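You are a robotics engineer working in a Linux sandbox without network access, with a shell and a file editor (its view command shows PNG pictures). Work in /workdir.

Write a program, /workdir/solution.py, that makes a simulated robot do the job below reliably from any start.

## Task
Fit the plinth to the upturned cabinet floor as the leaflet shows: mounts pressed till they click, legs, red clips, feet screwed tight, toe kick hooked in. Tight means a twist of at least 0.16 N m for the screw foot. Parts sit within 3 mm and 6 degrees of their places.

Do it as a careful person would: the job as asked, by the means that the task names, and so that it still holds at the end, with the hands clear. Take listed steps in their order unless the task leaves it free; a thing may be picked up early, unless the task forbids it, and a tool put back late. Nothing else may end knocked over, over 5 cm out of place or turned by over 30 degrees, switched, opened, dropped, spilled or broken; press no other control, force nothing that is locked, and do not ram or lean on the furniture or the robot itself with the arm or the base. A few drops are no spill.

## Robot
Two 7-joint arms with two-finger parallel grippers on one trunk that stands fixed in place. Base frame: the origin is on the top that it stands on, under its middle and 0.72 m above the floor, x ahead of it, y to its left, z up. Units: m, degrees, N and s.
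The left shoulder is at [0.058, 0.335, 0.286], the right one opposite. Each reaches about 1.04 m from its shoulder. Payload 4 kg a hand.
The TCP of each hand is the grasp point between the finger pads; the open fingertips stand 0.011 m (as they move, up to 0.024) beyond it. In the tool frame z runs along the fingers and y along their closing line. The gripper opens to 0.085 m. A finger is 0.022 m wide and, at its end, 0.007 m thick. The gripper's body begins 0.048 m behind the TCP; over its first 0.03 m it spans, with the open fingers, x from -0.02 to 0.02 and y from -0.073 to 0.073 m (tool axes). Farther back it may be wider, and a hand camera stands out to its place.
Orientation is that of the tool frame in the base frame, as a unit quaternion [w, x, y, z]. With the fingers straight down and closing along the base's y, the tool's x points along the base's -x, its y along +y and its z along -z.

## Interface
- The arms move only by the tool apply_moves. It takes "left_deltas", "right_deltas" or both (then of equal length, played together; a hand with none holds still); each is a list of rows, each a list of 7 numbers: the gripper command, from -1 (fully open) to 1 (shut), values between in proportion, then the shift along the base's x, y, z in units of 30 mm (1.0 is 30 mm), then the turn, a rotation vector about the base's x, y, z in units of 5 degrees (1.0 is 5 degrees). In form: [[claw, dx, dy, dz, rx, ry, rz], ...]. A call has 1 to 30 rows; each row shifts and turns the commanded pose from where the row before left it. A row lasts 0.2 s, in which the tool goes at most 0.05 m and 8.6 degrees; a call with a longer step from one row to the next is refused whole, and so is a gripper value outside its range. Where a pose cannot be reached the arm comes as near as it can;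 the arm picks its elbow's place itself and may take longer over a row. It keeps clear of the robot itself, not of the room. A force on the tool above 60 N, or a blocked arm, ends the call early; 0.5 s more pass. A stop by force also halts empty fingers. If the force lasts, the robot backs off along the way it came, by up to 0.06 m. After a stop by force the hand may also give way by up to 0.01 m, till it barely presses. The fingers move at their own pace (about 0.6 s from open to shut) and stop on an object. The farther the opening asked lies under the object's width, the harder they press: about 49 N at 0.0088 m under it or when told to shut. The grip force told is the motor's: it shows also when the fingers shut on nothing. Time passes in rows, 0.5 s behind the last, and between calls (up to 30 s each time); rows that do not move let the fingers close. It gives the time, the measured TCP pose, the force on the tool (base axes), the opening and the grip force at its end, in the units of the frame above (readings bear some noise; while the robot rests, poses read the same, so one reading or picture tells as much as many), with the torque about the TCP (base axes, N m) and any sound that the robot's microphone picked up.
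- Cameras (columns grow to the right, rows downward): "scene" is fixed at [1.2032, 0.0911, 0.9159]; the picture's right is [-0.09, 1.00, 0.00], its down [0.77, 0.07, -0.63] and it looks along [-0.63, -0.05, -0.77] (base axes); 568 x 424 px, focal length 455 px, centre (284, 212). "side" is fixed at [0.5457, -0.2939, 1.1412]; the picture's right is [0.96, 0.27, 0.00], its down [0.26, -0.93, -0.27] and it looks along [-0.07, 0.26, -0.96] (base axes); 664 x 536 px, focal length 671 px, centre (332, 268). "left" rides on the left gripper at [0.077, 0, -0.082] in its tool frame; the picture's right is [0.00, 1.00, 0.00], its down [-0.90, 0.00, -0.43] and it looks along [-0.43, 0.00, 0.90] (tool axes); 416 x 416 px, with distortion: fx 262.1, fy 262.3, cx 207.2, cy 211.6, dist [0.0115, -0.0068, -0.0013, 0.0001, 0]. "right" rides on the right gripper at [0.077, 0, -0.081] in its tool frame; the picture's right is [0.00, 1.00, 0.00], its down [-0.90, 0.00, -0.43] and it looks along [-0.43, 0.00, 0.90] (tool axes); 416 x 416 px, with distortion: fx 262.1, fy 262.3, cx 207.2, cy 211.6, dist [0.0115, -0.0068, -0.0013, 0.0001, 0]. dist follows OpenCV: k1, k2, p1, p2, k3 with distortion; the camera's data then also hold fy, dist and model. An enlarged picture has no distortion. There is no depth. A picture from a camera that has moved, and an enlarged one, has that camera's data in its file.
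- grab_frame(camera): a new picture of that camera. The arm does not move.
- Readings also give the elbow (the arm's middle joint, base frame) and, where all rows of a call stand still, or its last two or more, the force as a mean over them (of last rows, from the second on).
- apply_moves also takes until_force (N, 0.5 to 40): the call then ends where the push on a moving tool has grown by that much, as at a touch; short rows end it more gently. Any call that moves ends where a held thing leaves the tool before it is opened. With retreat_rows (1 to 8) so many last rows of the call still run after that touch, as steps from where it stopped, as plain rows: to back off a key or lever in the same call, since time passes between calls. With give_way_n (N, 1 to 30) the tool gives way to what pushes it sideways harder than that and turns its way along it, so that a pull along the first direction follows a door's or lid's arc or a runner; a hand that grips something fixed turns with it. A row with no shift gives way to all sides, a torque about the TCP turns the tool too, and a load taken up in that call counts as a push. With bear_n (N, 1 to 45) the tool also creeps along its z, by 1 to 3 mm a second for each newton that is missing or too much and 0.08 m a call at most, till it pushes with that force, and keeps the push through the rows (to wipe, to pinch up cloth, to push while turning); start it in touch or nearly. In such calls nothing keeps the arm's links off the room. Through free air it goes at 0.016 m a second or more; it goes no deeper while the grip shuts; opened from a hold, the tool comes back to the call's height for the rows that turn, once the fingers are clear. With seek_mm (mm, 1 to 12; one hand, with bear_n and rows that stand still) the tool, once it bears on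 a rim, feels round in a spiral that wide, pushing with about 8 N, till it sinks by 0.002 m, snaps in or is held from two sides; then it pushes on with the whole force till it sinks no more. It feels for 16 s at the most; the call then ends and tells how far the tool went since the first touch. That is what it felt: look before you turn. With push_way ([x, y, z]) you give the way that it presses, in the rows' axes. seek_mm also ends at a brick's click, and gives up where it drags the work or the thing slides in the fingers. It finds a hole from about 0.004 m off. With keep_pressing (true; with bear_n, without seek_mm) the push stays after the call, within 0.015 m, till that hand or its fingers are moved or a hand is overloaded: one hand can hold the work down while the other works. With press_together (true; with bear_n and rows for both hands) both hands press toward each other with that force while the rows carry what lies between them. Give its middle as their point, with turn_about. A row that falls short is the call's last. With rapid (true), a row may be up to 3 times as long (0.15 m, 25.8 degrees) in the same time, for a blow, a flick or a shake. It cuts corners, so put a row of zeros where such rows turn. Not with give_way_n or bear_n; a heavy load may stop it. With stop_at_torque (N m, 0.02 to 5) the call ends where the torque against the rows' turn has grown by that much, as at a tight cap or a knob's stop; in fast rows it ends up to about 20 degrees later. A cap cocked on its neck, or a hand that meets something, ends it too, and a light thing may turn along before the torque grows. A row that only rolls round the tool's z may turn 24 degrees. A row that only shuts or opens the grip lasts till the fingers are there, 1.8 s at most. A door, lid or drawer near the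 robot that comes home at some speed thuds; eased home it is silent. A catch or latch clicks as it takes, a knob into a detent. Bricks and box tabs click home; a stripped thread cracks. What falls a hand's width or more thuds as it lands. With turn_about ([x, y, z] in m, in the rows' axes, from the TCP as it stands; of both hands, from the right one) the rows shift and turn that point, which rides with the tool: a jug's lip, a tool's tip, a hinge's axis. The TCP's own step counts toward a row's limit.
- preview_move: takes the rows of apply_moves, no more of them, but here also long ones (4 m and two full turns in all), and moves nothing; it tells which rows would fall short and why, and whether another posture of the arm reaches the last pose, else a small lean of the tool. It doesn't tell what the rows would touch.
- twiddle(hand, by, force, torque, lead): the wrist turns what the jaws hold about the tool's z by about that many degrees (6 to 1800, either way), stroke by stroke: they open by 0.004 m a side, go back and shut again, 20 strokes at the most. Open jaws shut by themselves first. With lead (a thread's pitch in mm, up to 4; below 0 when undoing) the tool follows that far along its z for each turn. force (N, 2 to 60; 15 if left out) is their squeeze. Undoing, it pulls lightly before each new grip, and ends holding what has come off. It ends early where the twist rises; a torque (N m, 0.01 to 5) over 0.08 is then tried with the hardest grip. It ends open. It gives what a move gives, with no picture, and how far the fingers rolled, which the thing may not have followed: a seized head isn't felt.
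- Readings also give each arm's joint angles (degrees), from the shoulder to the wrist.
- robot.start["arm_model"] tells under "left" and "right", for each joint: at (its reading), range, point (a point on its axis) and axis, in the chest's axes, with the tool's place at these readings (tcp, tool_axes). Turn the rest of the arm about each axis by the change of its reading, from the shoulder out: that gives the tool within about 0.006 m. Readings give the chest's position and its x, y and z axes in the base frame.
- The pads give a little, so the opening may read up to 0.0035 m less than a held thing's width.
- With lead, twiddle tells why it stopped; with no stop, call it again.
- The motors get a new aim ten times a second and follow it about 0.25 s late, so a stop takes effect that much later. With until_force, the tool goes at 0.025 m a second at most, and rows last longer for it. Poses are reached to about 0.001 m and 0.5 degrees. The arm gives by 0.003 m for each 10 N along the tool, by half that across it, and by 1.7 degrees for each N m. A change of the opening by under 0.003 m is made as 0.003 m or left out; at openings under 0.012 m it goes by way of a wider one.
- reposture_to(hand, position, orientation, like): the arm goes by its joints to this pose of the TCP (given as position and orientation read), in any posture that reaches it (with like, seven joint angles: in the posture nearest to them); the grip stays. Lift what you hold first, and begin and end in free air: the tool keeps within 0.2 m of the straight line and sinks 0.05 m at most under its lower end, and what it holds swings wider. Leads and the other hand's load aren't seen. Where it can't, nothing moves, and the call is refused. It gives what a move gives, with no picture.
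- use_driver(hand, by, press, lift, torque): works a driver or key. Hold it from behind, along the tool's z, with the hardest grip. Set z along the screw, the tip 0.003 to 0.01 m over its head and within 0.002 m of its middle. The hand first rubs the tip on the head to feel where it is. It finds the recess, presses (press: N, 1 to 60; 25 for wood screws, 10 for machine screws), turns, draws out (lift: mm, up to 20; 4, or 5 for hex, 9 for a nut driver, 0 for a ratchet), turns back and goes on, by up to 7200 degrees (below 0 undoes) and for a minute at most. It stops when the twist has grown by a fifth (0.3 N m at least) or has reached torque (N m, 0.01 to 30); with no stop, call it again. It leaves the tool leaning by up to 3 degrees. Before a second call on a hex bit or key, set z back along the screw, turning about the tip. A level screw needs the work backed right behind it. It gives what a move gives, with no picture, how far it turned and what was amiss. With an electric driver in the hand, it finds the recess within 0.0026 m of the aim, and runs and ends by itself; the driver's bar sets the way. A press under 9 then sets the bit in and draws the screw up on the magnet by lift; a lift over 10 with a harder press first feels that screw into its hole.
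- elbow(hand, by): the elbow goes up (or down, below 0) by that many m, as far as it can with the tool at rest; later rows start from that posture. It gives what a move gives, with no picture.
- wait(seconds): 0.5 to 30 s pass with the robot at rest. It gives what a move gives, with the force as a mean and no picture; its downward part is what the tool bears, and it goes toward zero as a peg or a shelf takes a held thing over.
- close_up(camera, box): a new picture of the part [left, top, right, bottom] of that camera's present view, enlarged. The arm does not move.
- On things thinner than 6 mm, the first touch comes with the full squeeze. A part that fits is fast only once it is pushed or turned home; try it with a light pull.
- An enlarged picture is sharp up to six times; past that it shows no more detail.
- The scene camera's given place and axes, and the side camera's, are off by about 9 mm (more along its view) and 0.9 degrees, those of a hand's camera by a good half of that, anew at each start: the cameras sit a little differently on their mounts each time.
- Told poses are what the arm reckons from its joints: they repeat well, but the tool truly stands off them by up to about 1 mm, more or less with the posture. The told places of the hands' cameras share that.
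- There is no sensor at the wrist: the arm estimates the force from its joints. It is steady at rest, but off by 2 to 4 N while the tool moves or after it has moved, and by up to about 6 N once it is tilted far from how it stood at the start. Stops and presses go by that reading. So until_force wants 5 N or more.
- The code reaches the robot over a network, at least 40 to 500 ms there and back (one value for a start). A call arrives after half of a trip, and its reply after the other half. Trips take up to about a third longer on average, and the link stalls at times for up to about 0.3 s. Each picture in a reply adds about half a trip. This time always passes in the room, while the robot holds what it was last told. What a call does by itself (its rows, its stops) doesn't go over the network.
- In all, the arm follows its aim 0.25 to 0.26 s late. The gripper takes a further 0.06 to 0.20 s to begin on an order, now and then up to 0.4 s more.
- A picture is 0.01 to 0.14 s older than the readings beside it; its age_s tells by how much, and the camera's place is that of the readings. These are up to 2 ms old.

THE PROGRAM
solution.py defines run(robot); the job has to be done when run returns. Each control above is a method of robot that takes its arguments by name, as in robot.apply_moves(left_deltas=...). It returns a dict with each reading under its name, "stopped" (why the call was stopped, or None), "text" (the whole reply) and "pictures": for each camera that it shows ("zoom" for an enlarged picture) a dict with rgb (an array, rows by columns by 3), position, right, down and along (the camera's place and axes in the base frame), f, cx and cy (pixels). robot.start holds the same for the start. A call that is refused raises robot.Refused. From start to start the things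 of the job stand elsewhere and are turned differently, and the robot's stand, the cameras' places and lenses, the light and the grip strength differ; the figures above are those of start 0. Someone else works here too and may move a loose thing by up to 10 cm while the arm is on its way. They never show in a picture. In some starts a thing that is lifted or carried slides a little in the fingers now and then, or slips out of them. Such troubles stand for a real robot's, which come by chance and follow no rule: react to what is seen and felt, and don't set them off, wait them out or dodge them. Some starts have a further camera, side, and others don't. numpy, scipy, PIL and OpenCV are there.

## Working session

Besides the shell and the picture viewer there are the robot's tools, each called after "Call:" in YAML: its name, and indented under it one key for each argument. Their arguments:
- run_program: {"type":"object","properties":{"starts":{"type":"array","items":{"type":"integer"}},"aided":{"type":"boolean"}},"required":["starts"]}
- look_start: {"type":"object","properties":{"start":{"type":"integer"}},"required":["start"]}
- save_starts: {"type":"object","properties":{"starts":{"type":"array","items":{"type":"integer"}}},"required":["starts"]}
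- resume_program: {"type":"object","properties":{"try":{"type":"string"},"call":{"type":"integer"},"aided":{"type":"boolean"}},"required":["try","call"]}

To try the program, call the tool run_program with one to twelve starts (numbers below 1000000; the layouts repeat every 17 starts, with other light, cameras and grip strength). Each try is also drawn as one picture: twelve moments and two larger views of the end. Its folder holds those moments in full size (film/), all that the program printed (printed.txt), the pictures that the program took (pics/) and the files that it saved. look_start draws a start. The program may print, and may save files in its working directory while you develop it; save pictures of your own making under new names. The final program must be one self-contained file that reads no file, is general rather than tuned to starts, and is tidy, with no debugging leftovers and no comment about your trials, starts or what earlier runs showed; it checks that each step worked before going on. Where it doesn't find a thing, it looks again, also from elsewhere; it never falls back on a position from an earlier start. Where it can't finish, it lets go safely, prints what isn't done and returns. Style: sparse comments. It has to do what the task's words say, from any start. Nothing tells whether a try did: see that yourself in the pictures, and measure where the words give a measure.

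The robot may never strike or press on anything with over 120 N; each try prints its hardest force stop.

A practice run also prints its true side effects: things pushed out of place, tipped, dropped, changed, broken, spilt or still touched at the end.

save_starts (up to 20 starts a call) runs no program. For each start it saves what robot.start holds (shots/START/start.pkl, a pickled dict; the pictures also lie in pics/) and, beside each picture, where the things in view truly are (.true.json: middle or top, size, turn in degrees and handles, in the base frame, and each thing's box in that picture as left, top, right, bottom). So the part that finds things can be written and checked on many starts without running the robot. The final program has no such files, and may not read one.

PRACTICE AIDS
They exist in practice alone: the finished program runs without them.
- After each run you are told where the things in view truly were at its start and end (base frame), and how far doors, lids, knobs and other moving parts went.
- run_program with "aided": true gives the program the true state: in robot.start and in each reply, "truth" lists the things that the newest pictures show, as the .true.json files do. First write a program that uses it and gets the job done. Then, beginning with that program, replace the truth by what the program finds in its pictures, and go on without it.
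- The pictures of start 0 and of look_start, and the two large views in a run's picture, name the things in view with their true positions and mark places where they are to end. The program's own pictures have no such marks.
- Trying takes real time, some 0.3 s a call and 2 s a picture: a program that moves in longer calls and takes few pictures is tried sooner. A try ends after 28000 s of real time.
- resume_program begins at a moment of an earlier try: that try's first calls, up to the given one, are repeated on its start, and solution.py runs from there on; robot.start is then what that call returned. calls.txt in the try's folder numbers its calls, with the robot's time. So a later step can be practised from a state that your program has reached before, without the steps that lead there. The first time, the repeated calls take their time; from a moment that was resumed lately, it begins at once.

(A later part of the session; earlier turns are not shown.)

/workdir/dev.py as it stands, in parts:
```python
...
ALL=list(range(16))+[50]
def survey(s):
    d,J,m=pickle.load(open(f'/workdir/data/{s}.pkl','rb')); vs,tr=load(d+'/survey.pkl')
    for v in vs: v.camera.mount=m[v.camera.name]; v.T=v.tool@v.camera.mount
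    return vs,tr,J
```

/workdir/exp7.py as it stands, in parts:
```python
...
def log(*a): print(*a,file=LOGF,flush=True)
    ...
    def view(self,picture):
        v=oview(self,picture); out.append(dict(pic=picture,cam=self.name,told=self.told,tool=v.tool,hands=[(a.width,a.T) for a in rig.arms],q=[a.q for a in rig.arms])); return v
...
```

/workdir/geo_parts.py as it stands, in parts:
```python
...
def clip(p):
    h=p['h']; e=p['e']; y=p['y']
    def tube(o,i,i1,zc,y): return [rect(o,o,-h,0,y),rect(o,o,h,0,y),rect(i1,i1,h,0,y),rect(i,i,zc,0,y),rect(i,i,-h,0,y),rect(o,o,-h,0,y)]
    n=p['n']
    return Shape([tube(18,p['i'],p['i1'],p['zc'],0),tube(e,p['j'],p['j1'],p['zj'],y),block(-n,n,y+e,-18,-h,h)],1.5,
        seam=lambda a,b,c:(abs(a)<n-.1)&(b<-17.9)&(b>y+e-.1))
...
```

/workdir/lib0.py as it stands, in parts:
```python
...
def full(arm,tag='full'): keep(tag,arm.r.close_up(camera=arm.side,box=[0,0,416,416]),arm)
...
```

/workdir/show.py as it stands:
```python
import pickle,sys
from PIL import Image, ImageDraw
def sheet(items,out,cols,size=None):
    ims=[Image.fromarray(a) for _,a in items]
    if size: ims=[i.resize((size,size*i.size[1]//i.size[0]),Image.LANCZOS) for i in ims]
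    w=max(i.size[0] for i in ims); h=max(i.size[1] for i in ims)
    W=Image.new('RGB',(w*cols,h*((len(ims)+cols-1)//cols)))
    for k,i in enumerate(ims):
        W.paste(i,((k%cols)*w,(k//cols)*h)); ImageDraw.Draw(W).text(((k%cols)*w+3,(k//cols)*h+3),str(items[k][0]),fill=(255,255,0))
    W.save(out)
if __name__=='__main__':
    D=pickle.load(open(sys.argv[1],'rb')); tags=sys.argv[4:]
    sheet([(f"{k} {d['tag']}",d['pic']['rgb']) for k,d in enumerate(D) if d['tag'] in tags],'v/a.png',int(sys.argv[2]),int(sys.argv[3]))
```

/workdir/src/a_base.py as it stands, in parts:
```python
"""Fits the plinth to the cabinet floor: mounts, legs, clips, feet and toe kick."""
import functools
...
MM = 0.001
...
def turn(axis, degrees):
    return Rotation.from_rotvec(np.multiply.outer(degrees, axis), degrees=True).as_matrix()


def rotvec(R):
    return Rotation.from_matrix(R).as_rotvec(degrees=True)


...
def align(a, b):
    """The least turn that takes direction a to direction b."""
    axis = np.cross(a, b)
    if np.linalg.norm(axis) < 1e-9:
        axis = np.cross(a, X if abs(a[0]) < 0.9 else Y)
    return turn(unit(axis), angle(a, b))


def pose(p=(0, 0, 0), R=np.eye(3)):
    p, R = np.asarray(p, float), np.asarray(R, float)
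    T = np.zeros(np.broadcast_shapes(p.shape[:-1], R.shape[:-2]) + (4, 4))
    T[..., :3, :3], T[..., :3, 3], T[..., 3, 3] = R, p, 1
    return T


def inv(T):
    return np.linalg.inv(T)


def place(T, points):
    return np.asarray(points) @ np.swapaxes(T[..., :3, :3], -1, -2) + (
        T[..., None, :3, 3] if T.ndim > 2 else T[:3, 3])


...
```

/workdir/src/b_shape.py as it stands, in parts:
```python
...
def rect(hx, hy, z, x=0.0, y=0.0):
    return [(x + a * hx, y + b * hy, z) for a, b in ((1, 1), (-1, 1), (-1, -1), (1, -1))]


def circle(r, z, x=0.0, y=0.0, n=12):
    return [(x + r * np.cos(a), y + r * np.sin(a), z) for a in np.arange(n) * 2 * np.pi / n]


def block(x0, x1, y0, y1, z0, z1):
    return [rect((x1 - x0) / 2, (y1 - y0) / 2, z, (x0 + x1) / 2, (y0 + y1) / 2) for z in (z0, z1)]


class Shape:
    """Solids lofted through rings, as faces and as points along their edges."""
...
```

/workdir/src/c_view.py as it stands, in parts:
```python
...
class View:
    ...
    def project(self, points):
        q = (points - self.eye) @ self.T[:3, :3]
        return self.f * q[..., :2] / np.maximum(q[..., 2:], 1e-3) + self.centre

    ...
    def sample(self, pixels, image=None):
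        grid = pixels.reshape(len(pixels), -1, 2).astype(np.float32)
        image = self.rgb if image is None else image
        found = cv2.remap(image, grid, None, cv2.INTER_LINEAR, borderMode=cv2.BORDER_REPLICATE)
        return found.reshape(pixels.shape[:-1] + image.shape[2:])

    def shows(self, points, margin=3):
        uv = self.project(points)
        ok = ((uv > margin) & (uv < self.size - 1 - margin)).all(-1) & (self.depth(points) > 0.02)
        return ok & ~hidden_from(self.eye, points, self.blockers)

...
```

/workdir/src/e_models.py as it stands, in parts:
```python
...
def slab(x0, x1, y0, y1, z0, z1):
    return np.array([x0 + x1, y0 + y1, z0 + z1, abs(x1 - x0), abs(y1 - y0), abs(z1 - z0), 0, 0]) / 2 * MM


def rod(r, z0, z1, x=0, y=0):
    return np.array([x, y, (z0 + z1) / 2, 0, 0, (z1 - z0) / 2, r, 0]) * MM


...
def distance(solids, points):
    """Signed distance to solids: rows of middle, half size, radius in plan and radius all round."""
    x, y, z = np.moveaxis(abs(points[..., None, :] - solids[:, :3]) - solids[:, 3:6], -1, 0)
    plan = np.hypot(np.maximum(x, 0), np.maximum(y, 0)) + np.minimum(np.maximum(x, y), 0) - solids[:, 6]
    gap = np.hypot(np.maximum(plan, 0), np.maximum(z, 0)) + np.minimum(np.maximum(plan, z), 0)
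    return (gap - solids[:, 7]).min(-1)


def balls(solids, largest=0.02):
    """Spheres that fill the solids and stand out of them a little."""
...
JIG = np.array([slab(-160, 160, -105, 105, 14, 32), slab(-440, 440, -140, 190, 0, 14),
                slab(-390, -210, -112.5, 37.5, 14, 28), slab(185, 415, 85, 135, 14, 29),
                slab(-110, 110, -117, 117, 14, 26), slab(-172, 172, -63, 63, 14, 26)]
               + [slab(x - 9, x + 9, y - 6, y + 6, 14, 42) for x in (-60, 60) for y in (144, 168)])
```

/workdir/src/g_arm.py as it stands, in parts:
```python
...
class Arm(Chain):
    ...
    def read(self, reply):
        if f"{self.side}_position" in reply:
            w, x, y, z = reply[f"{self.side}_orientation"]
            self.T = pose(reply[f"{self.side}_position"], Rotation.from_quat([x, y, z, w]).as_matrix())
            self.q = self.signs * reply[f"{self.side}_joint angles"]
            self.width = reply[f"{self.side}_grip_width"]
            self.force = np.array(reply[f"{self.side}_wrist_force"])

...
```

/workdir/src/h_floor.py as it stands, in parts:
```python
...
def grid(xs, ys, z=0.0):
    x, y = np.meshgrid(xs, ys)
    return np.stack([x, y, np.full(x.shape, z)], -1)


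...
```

View /workdir/v/a.png

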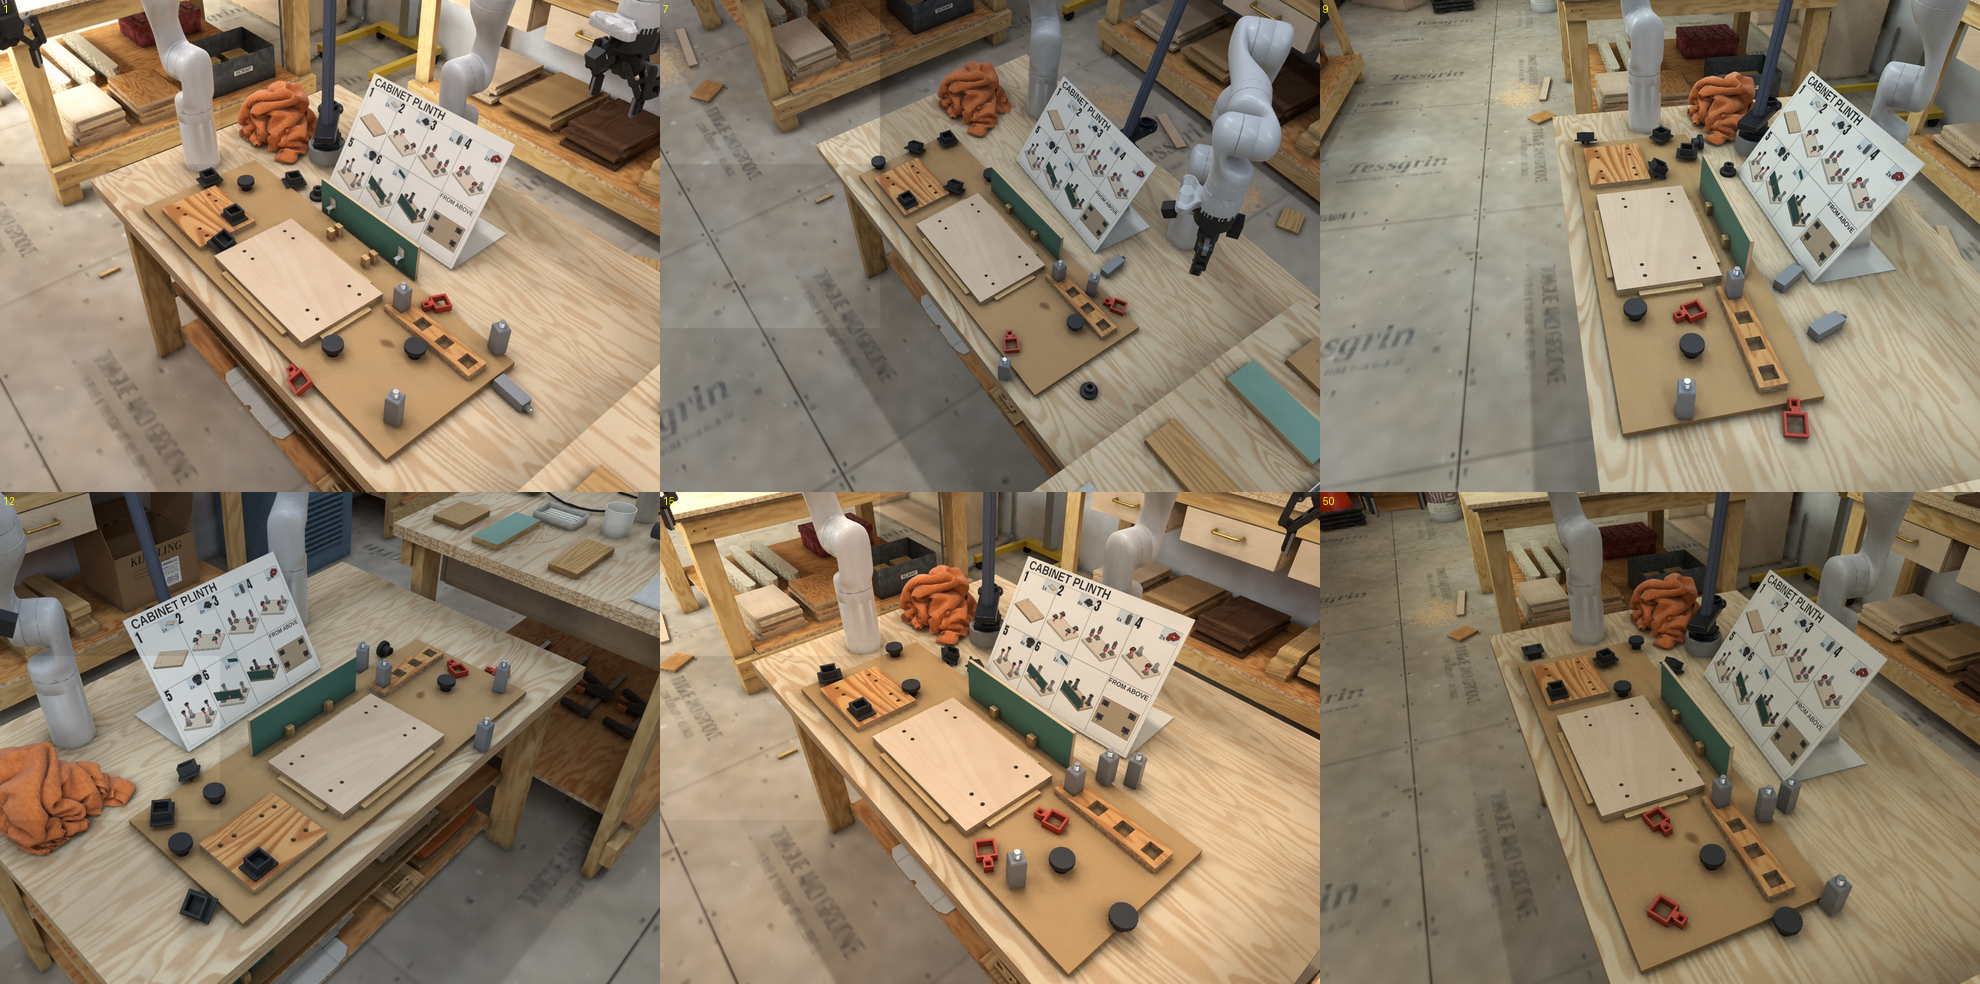

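```bash
cd /workdir
cat > src/f_parts.py <<'E'
# ---------------------------------------------------------------- the parts, each upright about its own middle

class Kind:
    """What a kind of part looks like, what room it takes and where it can be gripped."""

    def __init__(self, name, colour, count, folds, shape, solids):
        self.name, self.colour, self.count, self.shape = name, colour, count, shape
        self.solids = np.array(solids)
        self.balls = balls(self.solids, 0.008)
        self.turns = pose(R=turn(Z, np.arange(folds) * 360 / folds))
        self.round = folds > 4

    def nearest(self, T, like):
        """The same pose, given by the one of its equal turns that is most like another."""
        if self.round:
            return pose(T[:3, 3], align(like[:3, 2], T[:3, 2]) @ like[:3, :3])
        return max(T @ self.turns, key=lambda option: np.sum(option[:3, :3] * like[:3, :3]))

    def apart(self, a, b):
        """Distance and angle between two poses."""
        a = self.nearest(a, b)
        return np.linalg.norm(a[:3, 3] - b[:3, 3]), np.linalg.norm(rotvec(a[:3, :3] @ b[:3, :3].T))


def tube(outer, inner, mouth, y=0):
    return [rect(h, h, z, y=y) for h, z in (
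        (outer, -8), (outer, 8), (mouth, 8), (inner, 8 - mouth + inner), (inner, -8), (outer, -8))]


def walls(outer, inner, z0, z1):
    return ([slab(s * inner, s * outer, -outer, outer, z0, z1) for s in (1, -1)]
            + [slab(-outer, outer, s * inner, s * outer, z0, z1) for s in (1, -1)])


PINS = np.array([(x, 18.25, -22.3) for x in (-115, 115)]) * MM
MOUNT = Kind("mount", "black", 4, 2, Shape(
    [block(-27.83, 27.83, -21.8, 21.8, -5.3, -1.4),
     [rect(h, h, z) for h, z in ((18, -1.4), (18, 18), (14.85, 18), (13.35, 16.5), (13.35, -1))]]
    + [[circle(1.6, -18, x), circle(3.8, -12, x), circle(3.8, -5.3, x)] for x in (-16, 16)]),
    [slab(-28, 28, -22, 22, -6, -1), *walls(18, 13.35, -1, 18), rod(3.5, -18, -6, -16), rod(3.5, -18, -6, 16)])
LEG = Kind("leg", "grey", 4, 4, Shape(
    [[rect(h, h, z) for h, z in ((11.55, -41.5), (13, -38.5), (13, 25.5), (11.55, 28.5))],
     [circle(r, z, n=16) for r, z in ((5.5, 28.5), (5.5, 38.8), (5.1, 41.5))]]),
    [slab(-13, 13, -13, 13, -41.5, 28.5), rod(5.5, 28.5, 41.5)])
CLIP = Kind("clip", "red", 2, 1, Shape(
    [tube(18, 13.35, 14.85), tube(8, 3.55, 5.6, -31), block(-6, 6, -23, -18, -8, 8)], 2,
    lambda x, y, z: (abs(x) < 5.9) & (abs(y + 20.5) < 2.6)),
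    [*walls(18, 13.35, -8, 8), slab(-8, 8, -39, -23, -8, 8), slab(-6, 6, -23, -18, -8, 8)])
FOOT = Kind("foot", "black", 4, 24, Shape(
    [[circle(r, z, n=24) for r, z in ((6.3, 0), (6.3, -14), (13.1, -14), (13.1, 4), (21.3, 4), (21.3, 14))]]),
    [rod(13.1, -14, 4), rod(21.3, 4, 14)])
KICK = Kind("toe kick", "green", 1, 1, Shape(
    [block(-160, 160, -4.25, 4.25, -49, 49)] + [solid for x, y, z in PINS / MM for solid in (
        block(x - 9, x + 9, 4.25, 6.25, -7, 18.5), block(x - 6, x + 6, 6.25, 21.75, -8, -5),
        [circle(r, h, x, y, 8) for r, h in ((1.8, z), (3, z + 3), (3, -8))])], 3),
    [slab(-160, 160, -4.25, 4.25, -49, 49)] + [slab(x - 6, x + 6, 4, 22, -22, -5) for x in PINS[:, 0] / MM])
KINDS = MOUNT, LEG, CLIP, FOOT, KICK


class Part(Body):
    def __init__(self, kind, T):
        super().__init__(kind.solids, T, kind.shape)
        self.kind = kind
        self.seat = None
E
cat > t5.py <<'E'
from dev import *
import matplotlib; matplotlib.use('Agg'); import matplotlib.pyplot as plt
KN={'leg mount':MOUNT,'square plinth leg':LEG,'toe kick clip':CLIP,'screw foot':FOOT,'toe kick':KICK}
fig,ax=plt.subplots(1,2,figsize=(18,9))
rng=np.random.default_rng(0)
for s in ALL:
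    vs,tr,J=survey(s); line=[]
    for v in vs:
        def col(P):
            P=P[v.shows(P)]
            return np.log(v.sample(v.project(P))+4) if len(P) else np.zeros((0,3))
        b=col(place(J,grid(np.arange(-430,430,10)*MM,np.arange(-130,180,10)*MM,.014).reshape(-1,3)[distance(JIG[[0,2,3,4,5]],grid(np.arange(-430,430,10)*MM,np.arange(-130,180,10)*MM,.014).reshape(-1,3))>.015]))
        ref=np.median(b,0); line.append(np.exp(ref).round().astype(int).tolist())
        def sc(c,k,n=30):
            if len(c)==0: return
            c=c[rng.integers(len(c),size=n)]-ref
            ax[0].scatter(c[:,0]-c[:,2],c.mean(1),s=2,c=k); ax[1].scatter(c[:,0]-c[:,2],c[:,0]-2*c[:,1]+c[:,2],s=2,c=k)
        sc(col(place(J,grid(np.arange(-560,600,7)*MM,np.arange(-170,230,7)*MM,.01).reshape(-1,3))),'tan',150)
        for t in tr:
            if t['name'] in KN and t['name']!='toe kick clip':
                sc(col(np.array(t['centre'])+rng.normal(0,.004,(30,3))),{'black':'k','grey':'b','green':'g'}[KN[t['name']].colour],6)
            if t['name']=='toe kick clip' and t['tilt']==0:
                sc(col(place(pose(t['centre'],turn(Z,t['yaw'])),np.array([(x,y+10.5,z) for x in(-16,16) for y in (-10,0,10) for z in(0,4)])*MM)),'r',6)
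            if 'shirt' in t['name']: sc(col(np.array(t['centre'])+rng.normal(0,.02,(30,3))),'orange',10)
    if s in(0,1,7,12): print(s,line)
for a in ax: a.grid()
plt.tight_layout(); plt.savefig('v/a.png',dpi=90)
E
python3 t5.py
```

```text
Traceback (most recent call last):
  File "/workdir/t5.py", line 2, in <module>
    import matplotlib; matplotlib.use('Agg'); import matplotlib.pyplot as plt
    ^^^^^^^^^^^^^^^^^
ModuleNotFoundError: No module named 'matplotlib'
```

View /workdir/v/a.png

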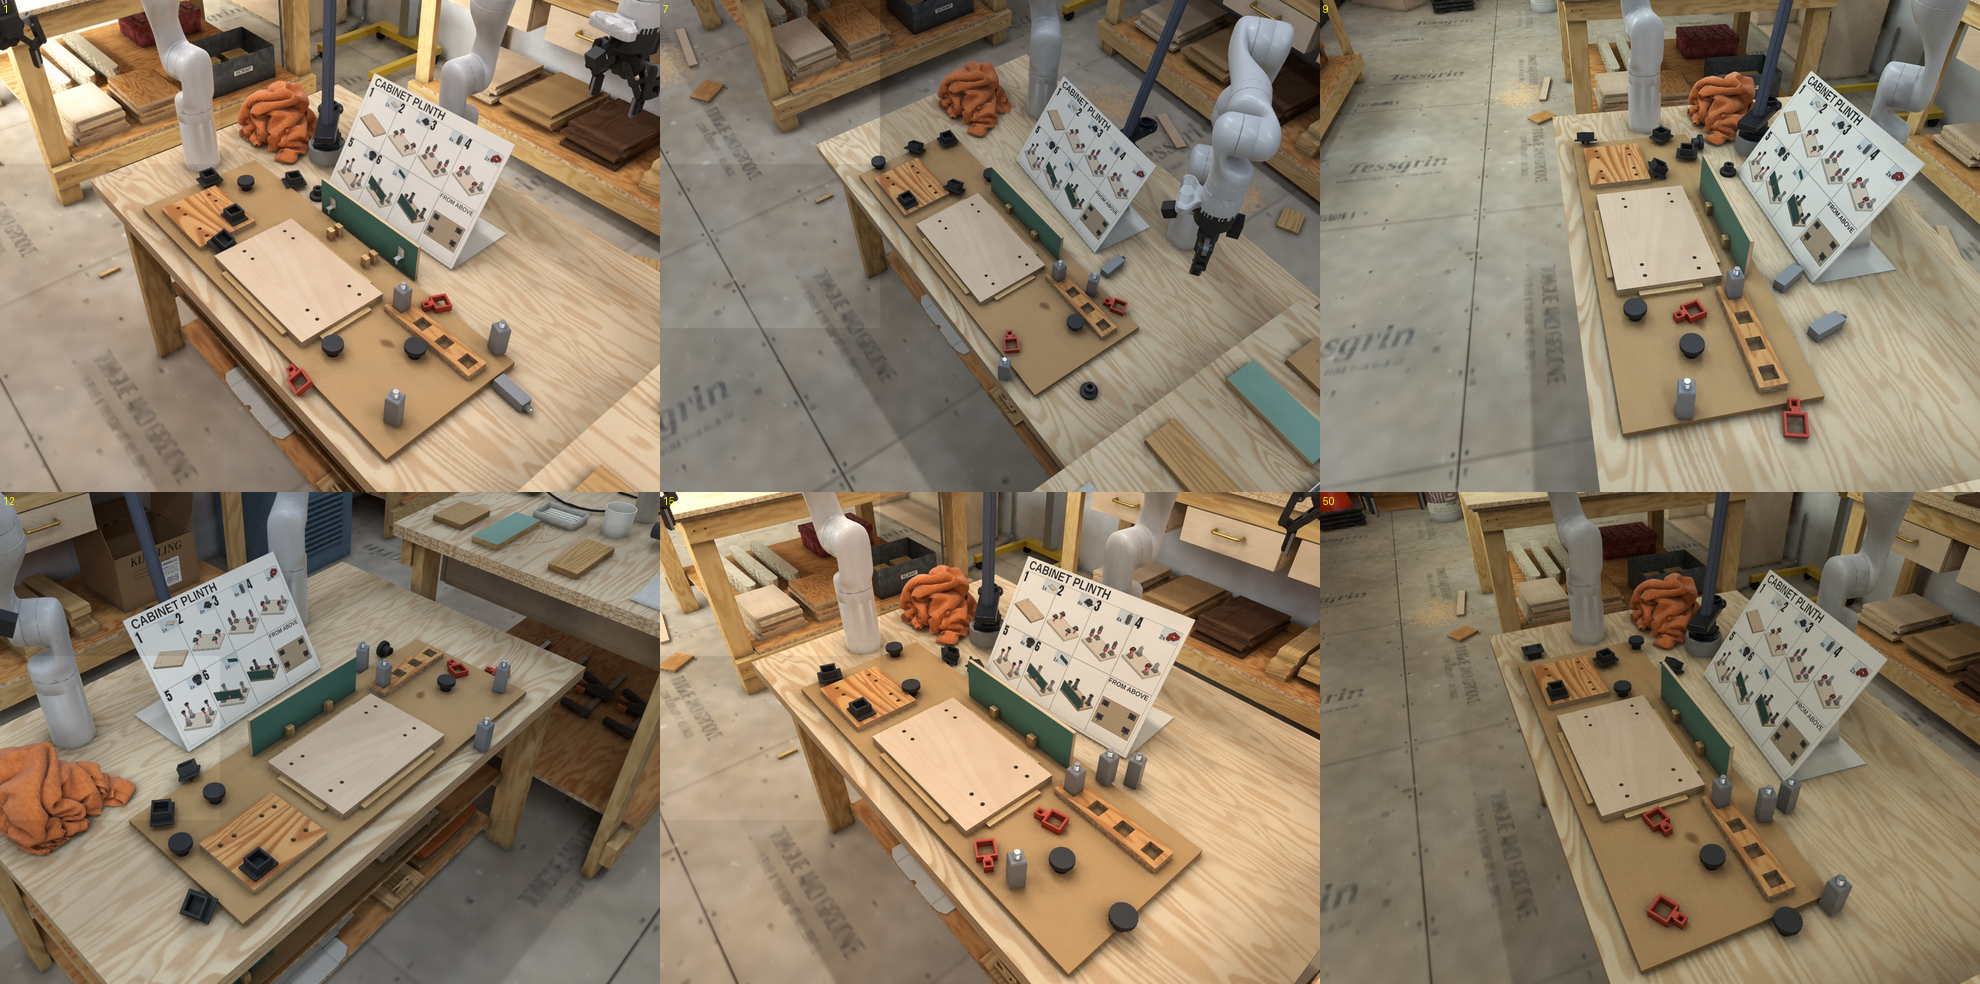

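```bash
cd /workdir; python3 - <<'E'
s=open('t5.py').read()
s=s.replace("import matplotlib; matplotlib.use('Agg'); import matplotlib.pyplot as plt\n","")
s=s.replace("fig,ax=plt.subplots(1,2,figsize=(18,9))","""
class Ax:
    def __init__(s,x0,x1,y0,y1):
        s.r=x0,x1,y0,y1; s.im=np.full((640,640,3),255,np.uint8)
        for x in np.arange(np.ceil(x0*4)/4,x1,.25): u=s.uv(x,0)[0]; s.im[:,u]=220; cv2.putText(s.im,f'{x:g}',(u,635),0,.35,(0,0,0))
        for y in np.arange(np.ceil(y0*4)/4+.25,y1,.25): u=s.uv(0,y)[1]; s.im[u]=220; cv2.putText(s.im,f'{y:g}',(0,u),0,.35,(0,0,0))
    def uv(s,x,y): x0,x1,y0,y1=s.r; return np.clip((x-x0)/(x1-x0)*640,0,639).astype(int),np.clip((y1-y)/(y1-y0)*640,0,639).astype(int)
    def scatter(s,x,y,c,**k): u,v=s.uv(x,y); s.im[v,u]=dict(tan=(200,170,110),k=(0,0,0),b=(0,0,255),g=(0,170,0),r=(255,0,0),orange=(255,0,255))[c]
ax=[Ax(-1.5,1.5,-2.5,1),Ax(-1.5,1.5,-1.5,1.75)]""")
s=s[:s.index("for a in ax: a.grid()")]+"sheet([('',a.im) for a in ax],'v/a.png',2)\n"
open('t5.py','w').write(s)
E
python3 t5.py
```

```text
Traceback (most recent call last):
  File "/workdir/t5.py", line 25, in <module>
    sc(col(place(J,grid(np.arange(-560,600,7)*MM,np.arange(-170,230,7)*MM,.01).reshape(-1,3))),'tan',150)
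    ~~^^^^^^^^^^^^^^^^^^^^^^^^^^^^^^^^^^^^^^^^^^^^^^^^^^^^^^^^^^^^^^^^^^^^^^^^^^^^^^^^^^^^^^^^^^^^^^^^^^^
  File "/workdir/t5.py", line 24, in sc
    ax[0].scatter(c[:,0]-c[:,2],c.mean(1),s=2,c=k); ax[1].scatter(c[:,0]-c[:,2],c[:,0]-2*c[:,1]+c[:,2],s=2,c=k)
    ~~~~~~~~~~~~~^^^^^^^^^^^^^^^^^^^^^^^^^^^^^^^^^
TypeError: Ax.scatter() got multiple values for argument 's'
```

```bash
cd /workdir; sed -i 's/,s=2,c=k)/,c=k)/g' t5.py; python3 t5.py
```

```text
0 [[182, 143, 96], [190, 148, 97], [196, 154, 105], [195, 152, 103], [191, 149, 104], [189, 146, 98], [185, 151, 104], [176, 146, 104], [187, 152, 106], [165, 135, 95], [166, 136, 95]]
1 [[193, 154, 110], [176, 140, 99], [186, 148, 107], [180, 144, 104], [178, 142, 101], [169, 135, 97], [187, 156, 116], [181, 150, 109], [189, 158, 116], [179, 149, 110], [183, 152, 110]]
7 [[144, 121, 90], [147, 118, 87], [140, 112, 82], [158, 127, 93], [145, 116, 84], [144, 114, 83], [149, 125, 91], [149, 124, 90], [148, 123, 89], [157, 132, 96], [149, 122, 87]]
12 [[147, 127, 95], [168, 146, 113], [159, 137, 105], [177, 154, 120], [166, 143, 110], [143, 130, 100], [183, 160, 123], [194, 170, 130], [180, 157, 120], [165, 143, 107], [181, 157, 119]]
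```

View /workdir/v/a.png

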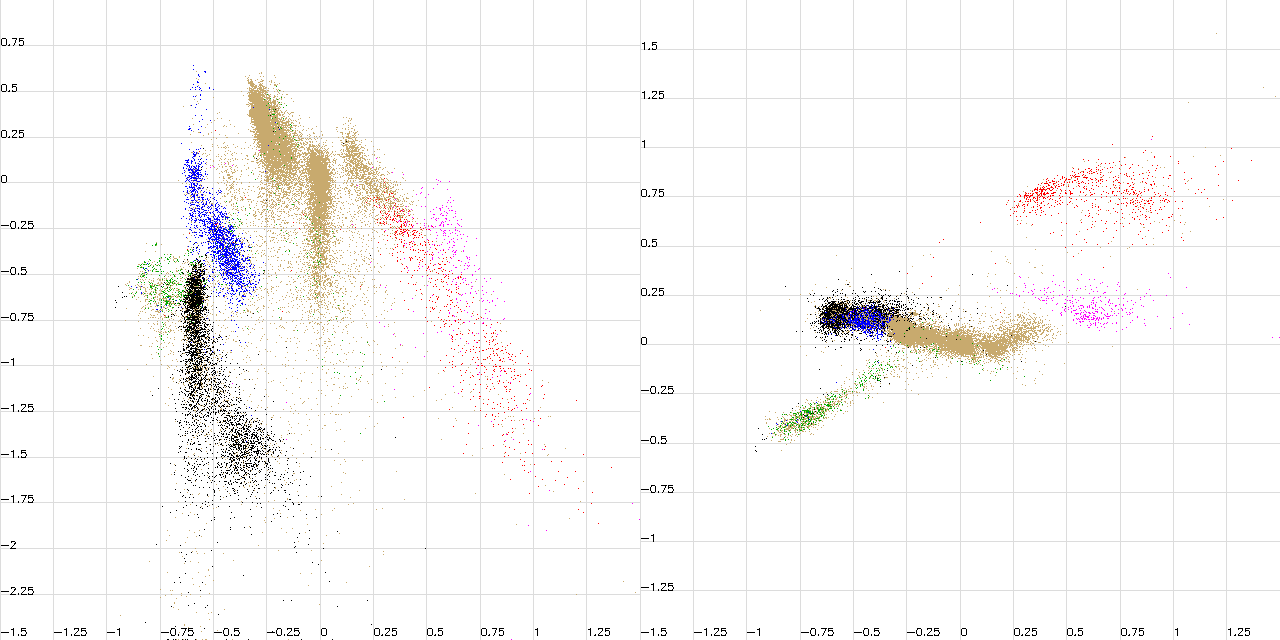

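```bash
cd /workdir; cat > src/i_find.py <<'E'
# ---------------------------------------------------------------- finding things by their colour and outline

def support(jig, points):
    """The height of the jig or the bench under each point."""
    over = (abs(place(inv(jig), points)[..., None, :2] - JIG[:, :2]) < JIG[:, 3:5]).all(-1)
    return (over * (JIG[:, 2] + JIG[:, 5])).max(-1)


def balance(views, jig):
    """Notes for each camera how the jig's brown board looks in it."""
    points = place(jig, grid(np.arange(-0.43, 0.43, 0.01), np.arange(-0.13, 0.15, 0.01), 0.014).reshape(-1, 3))
    points = points[support(jig, points) < 0.015]
    for camera in {view.camera for view in views}:
        colours = [view.sample(view.project(points))[view.shows(points)] for view in views if view.camera is camera]
        camera.board = np.median(np.log(np.concatenate(colours) + 4), 0)


def colour_maps(rgb, board):
    """For each colour, how surely (0 to 1) each pixel has it."""
    r, g, b = np.moveaxis(np.log(rgb + 4) - board.astype(np.float32), -1, 0)
    light, warm, purple = (r + g + b) / 3, r - b, r - 2 * g + b

    def ramp(value, width):
        return np.clip(0.5 + value / width, 0, 1)

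    plain = ramp(0.24 - abs(purple - 0.13) + 0.4 * np.maximum(-1 - light, 0), 0.1)
    dark = ramp(np.minimum(-0.3, -1.42 - 1.85 * warm) - light, 0.25)
    cool = ramp(-0.385 - 0.22 * light - warm, 0.08)
    return {"black": plain * dark, "grey": plain * cool * ramp(light + 1.45 + 1.75 * warm, 0.25),
            "red": ramp(purple - 0.43, 0.15) * ramp(warm, 0.2), "green": ramp(-0.16 - purple, 0.1) * ramp(-0.2 - warm, 0.1),
            "orange": ramp(warm - 0.42, 0.1) * ramp(0.42 - purple, 0.1)}
E
cat > t6.py <<'E'
from dev import *
COL=dict(black=(0,0,255),grey=(0,255,255),red=(255,0,0),green=(0,255,0),orange=(255,0,255))
def paint(rgb,board):
    m=colour_maps(rgb,board); im=rgb.mean(2,keepdims=True)*.6*np.ones(3)
    for k,c in COL.items(): im=im*(1-m[k][...,None])+m[k][...,None]*c
    return im.astype(np.uint8)
if __name__=='__main__':
  items=[]
  for s,ks in ((1,(0,1,6)),(9,(2,7)),(12,(3,8)),(50,(1,))):
    vs,tr,J=survey(s); balance(vs,J)
    for k in ks: items.append((f'{s}/{k}',paint(vs[k].rgb,vs[k].camera.board)))
  sheet(items,'v/a.png',4,480)
E
python3 t6.py
```

```text
(no output)
```

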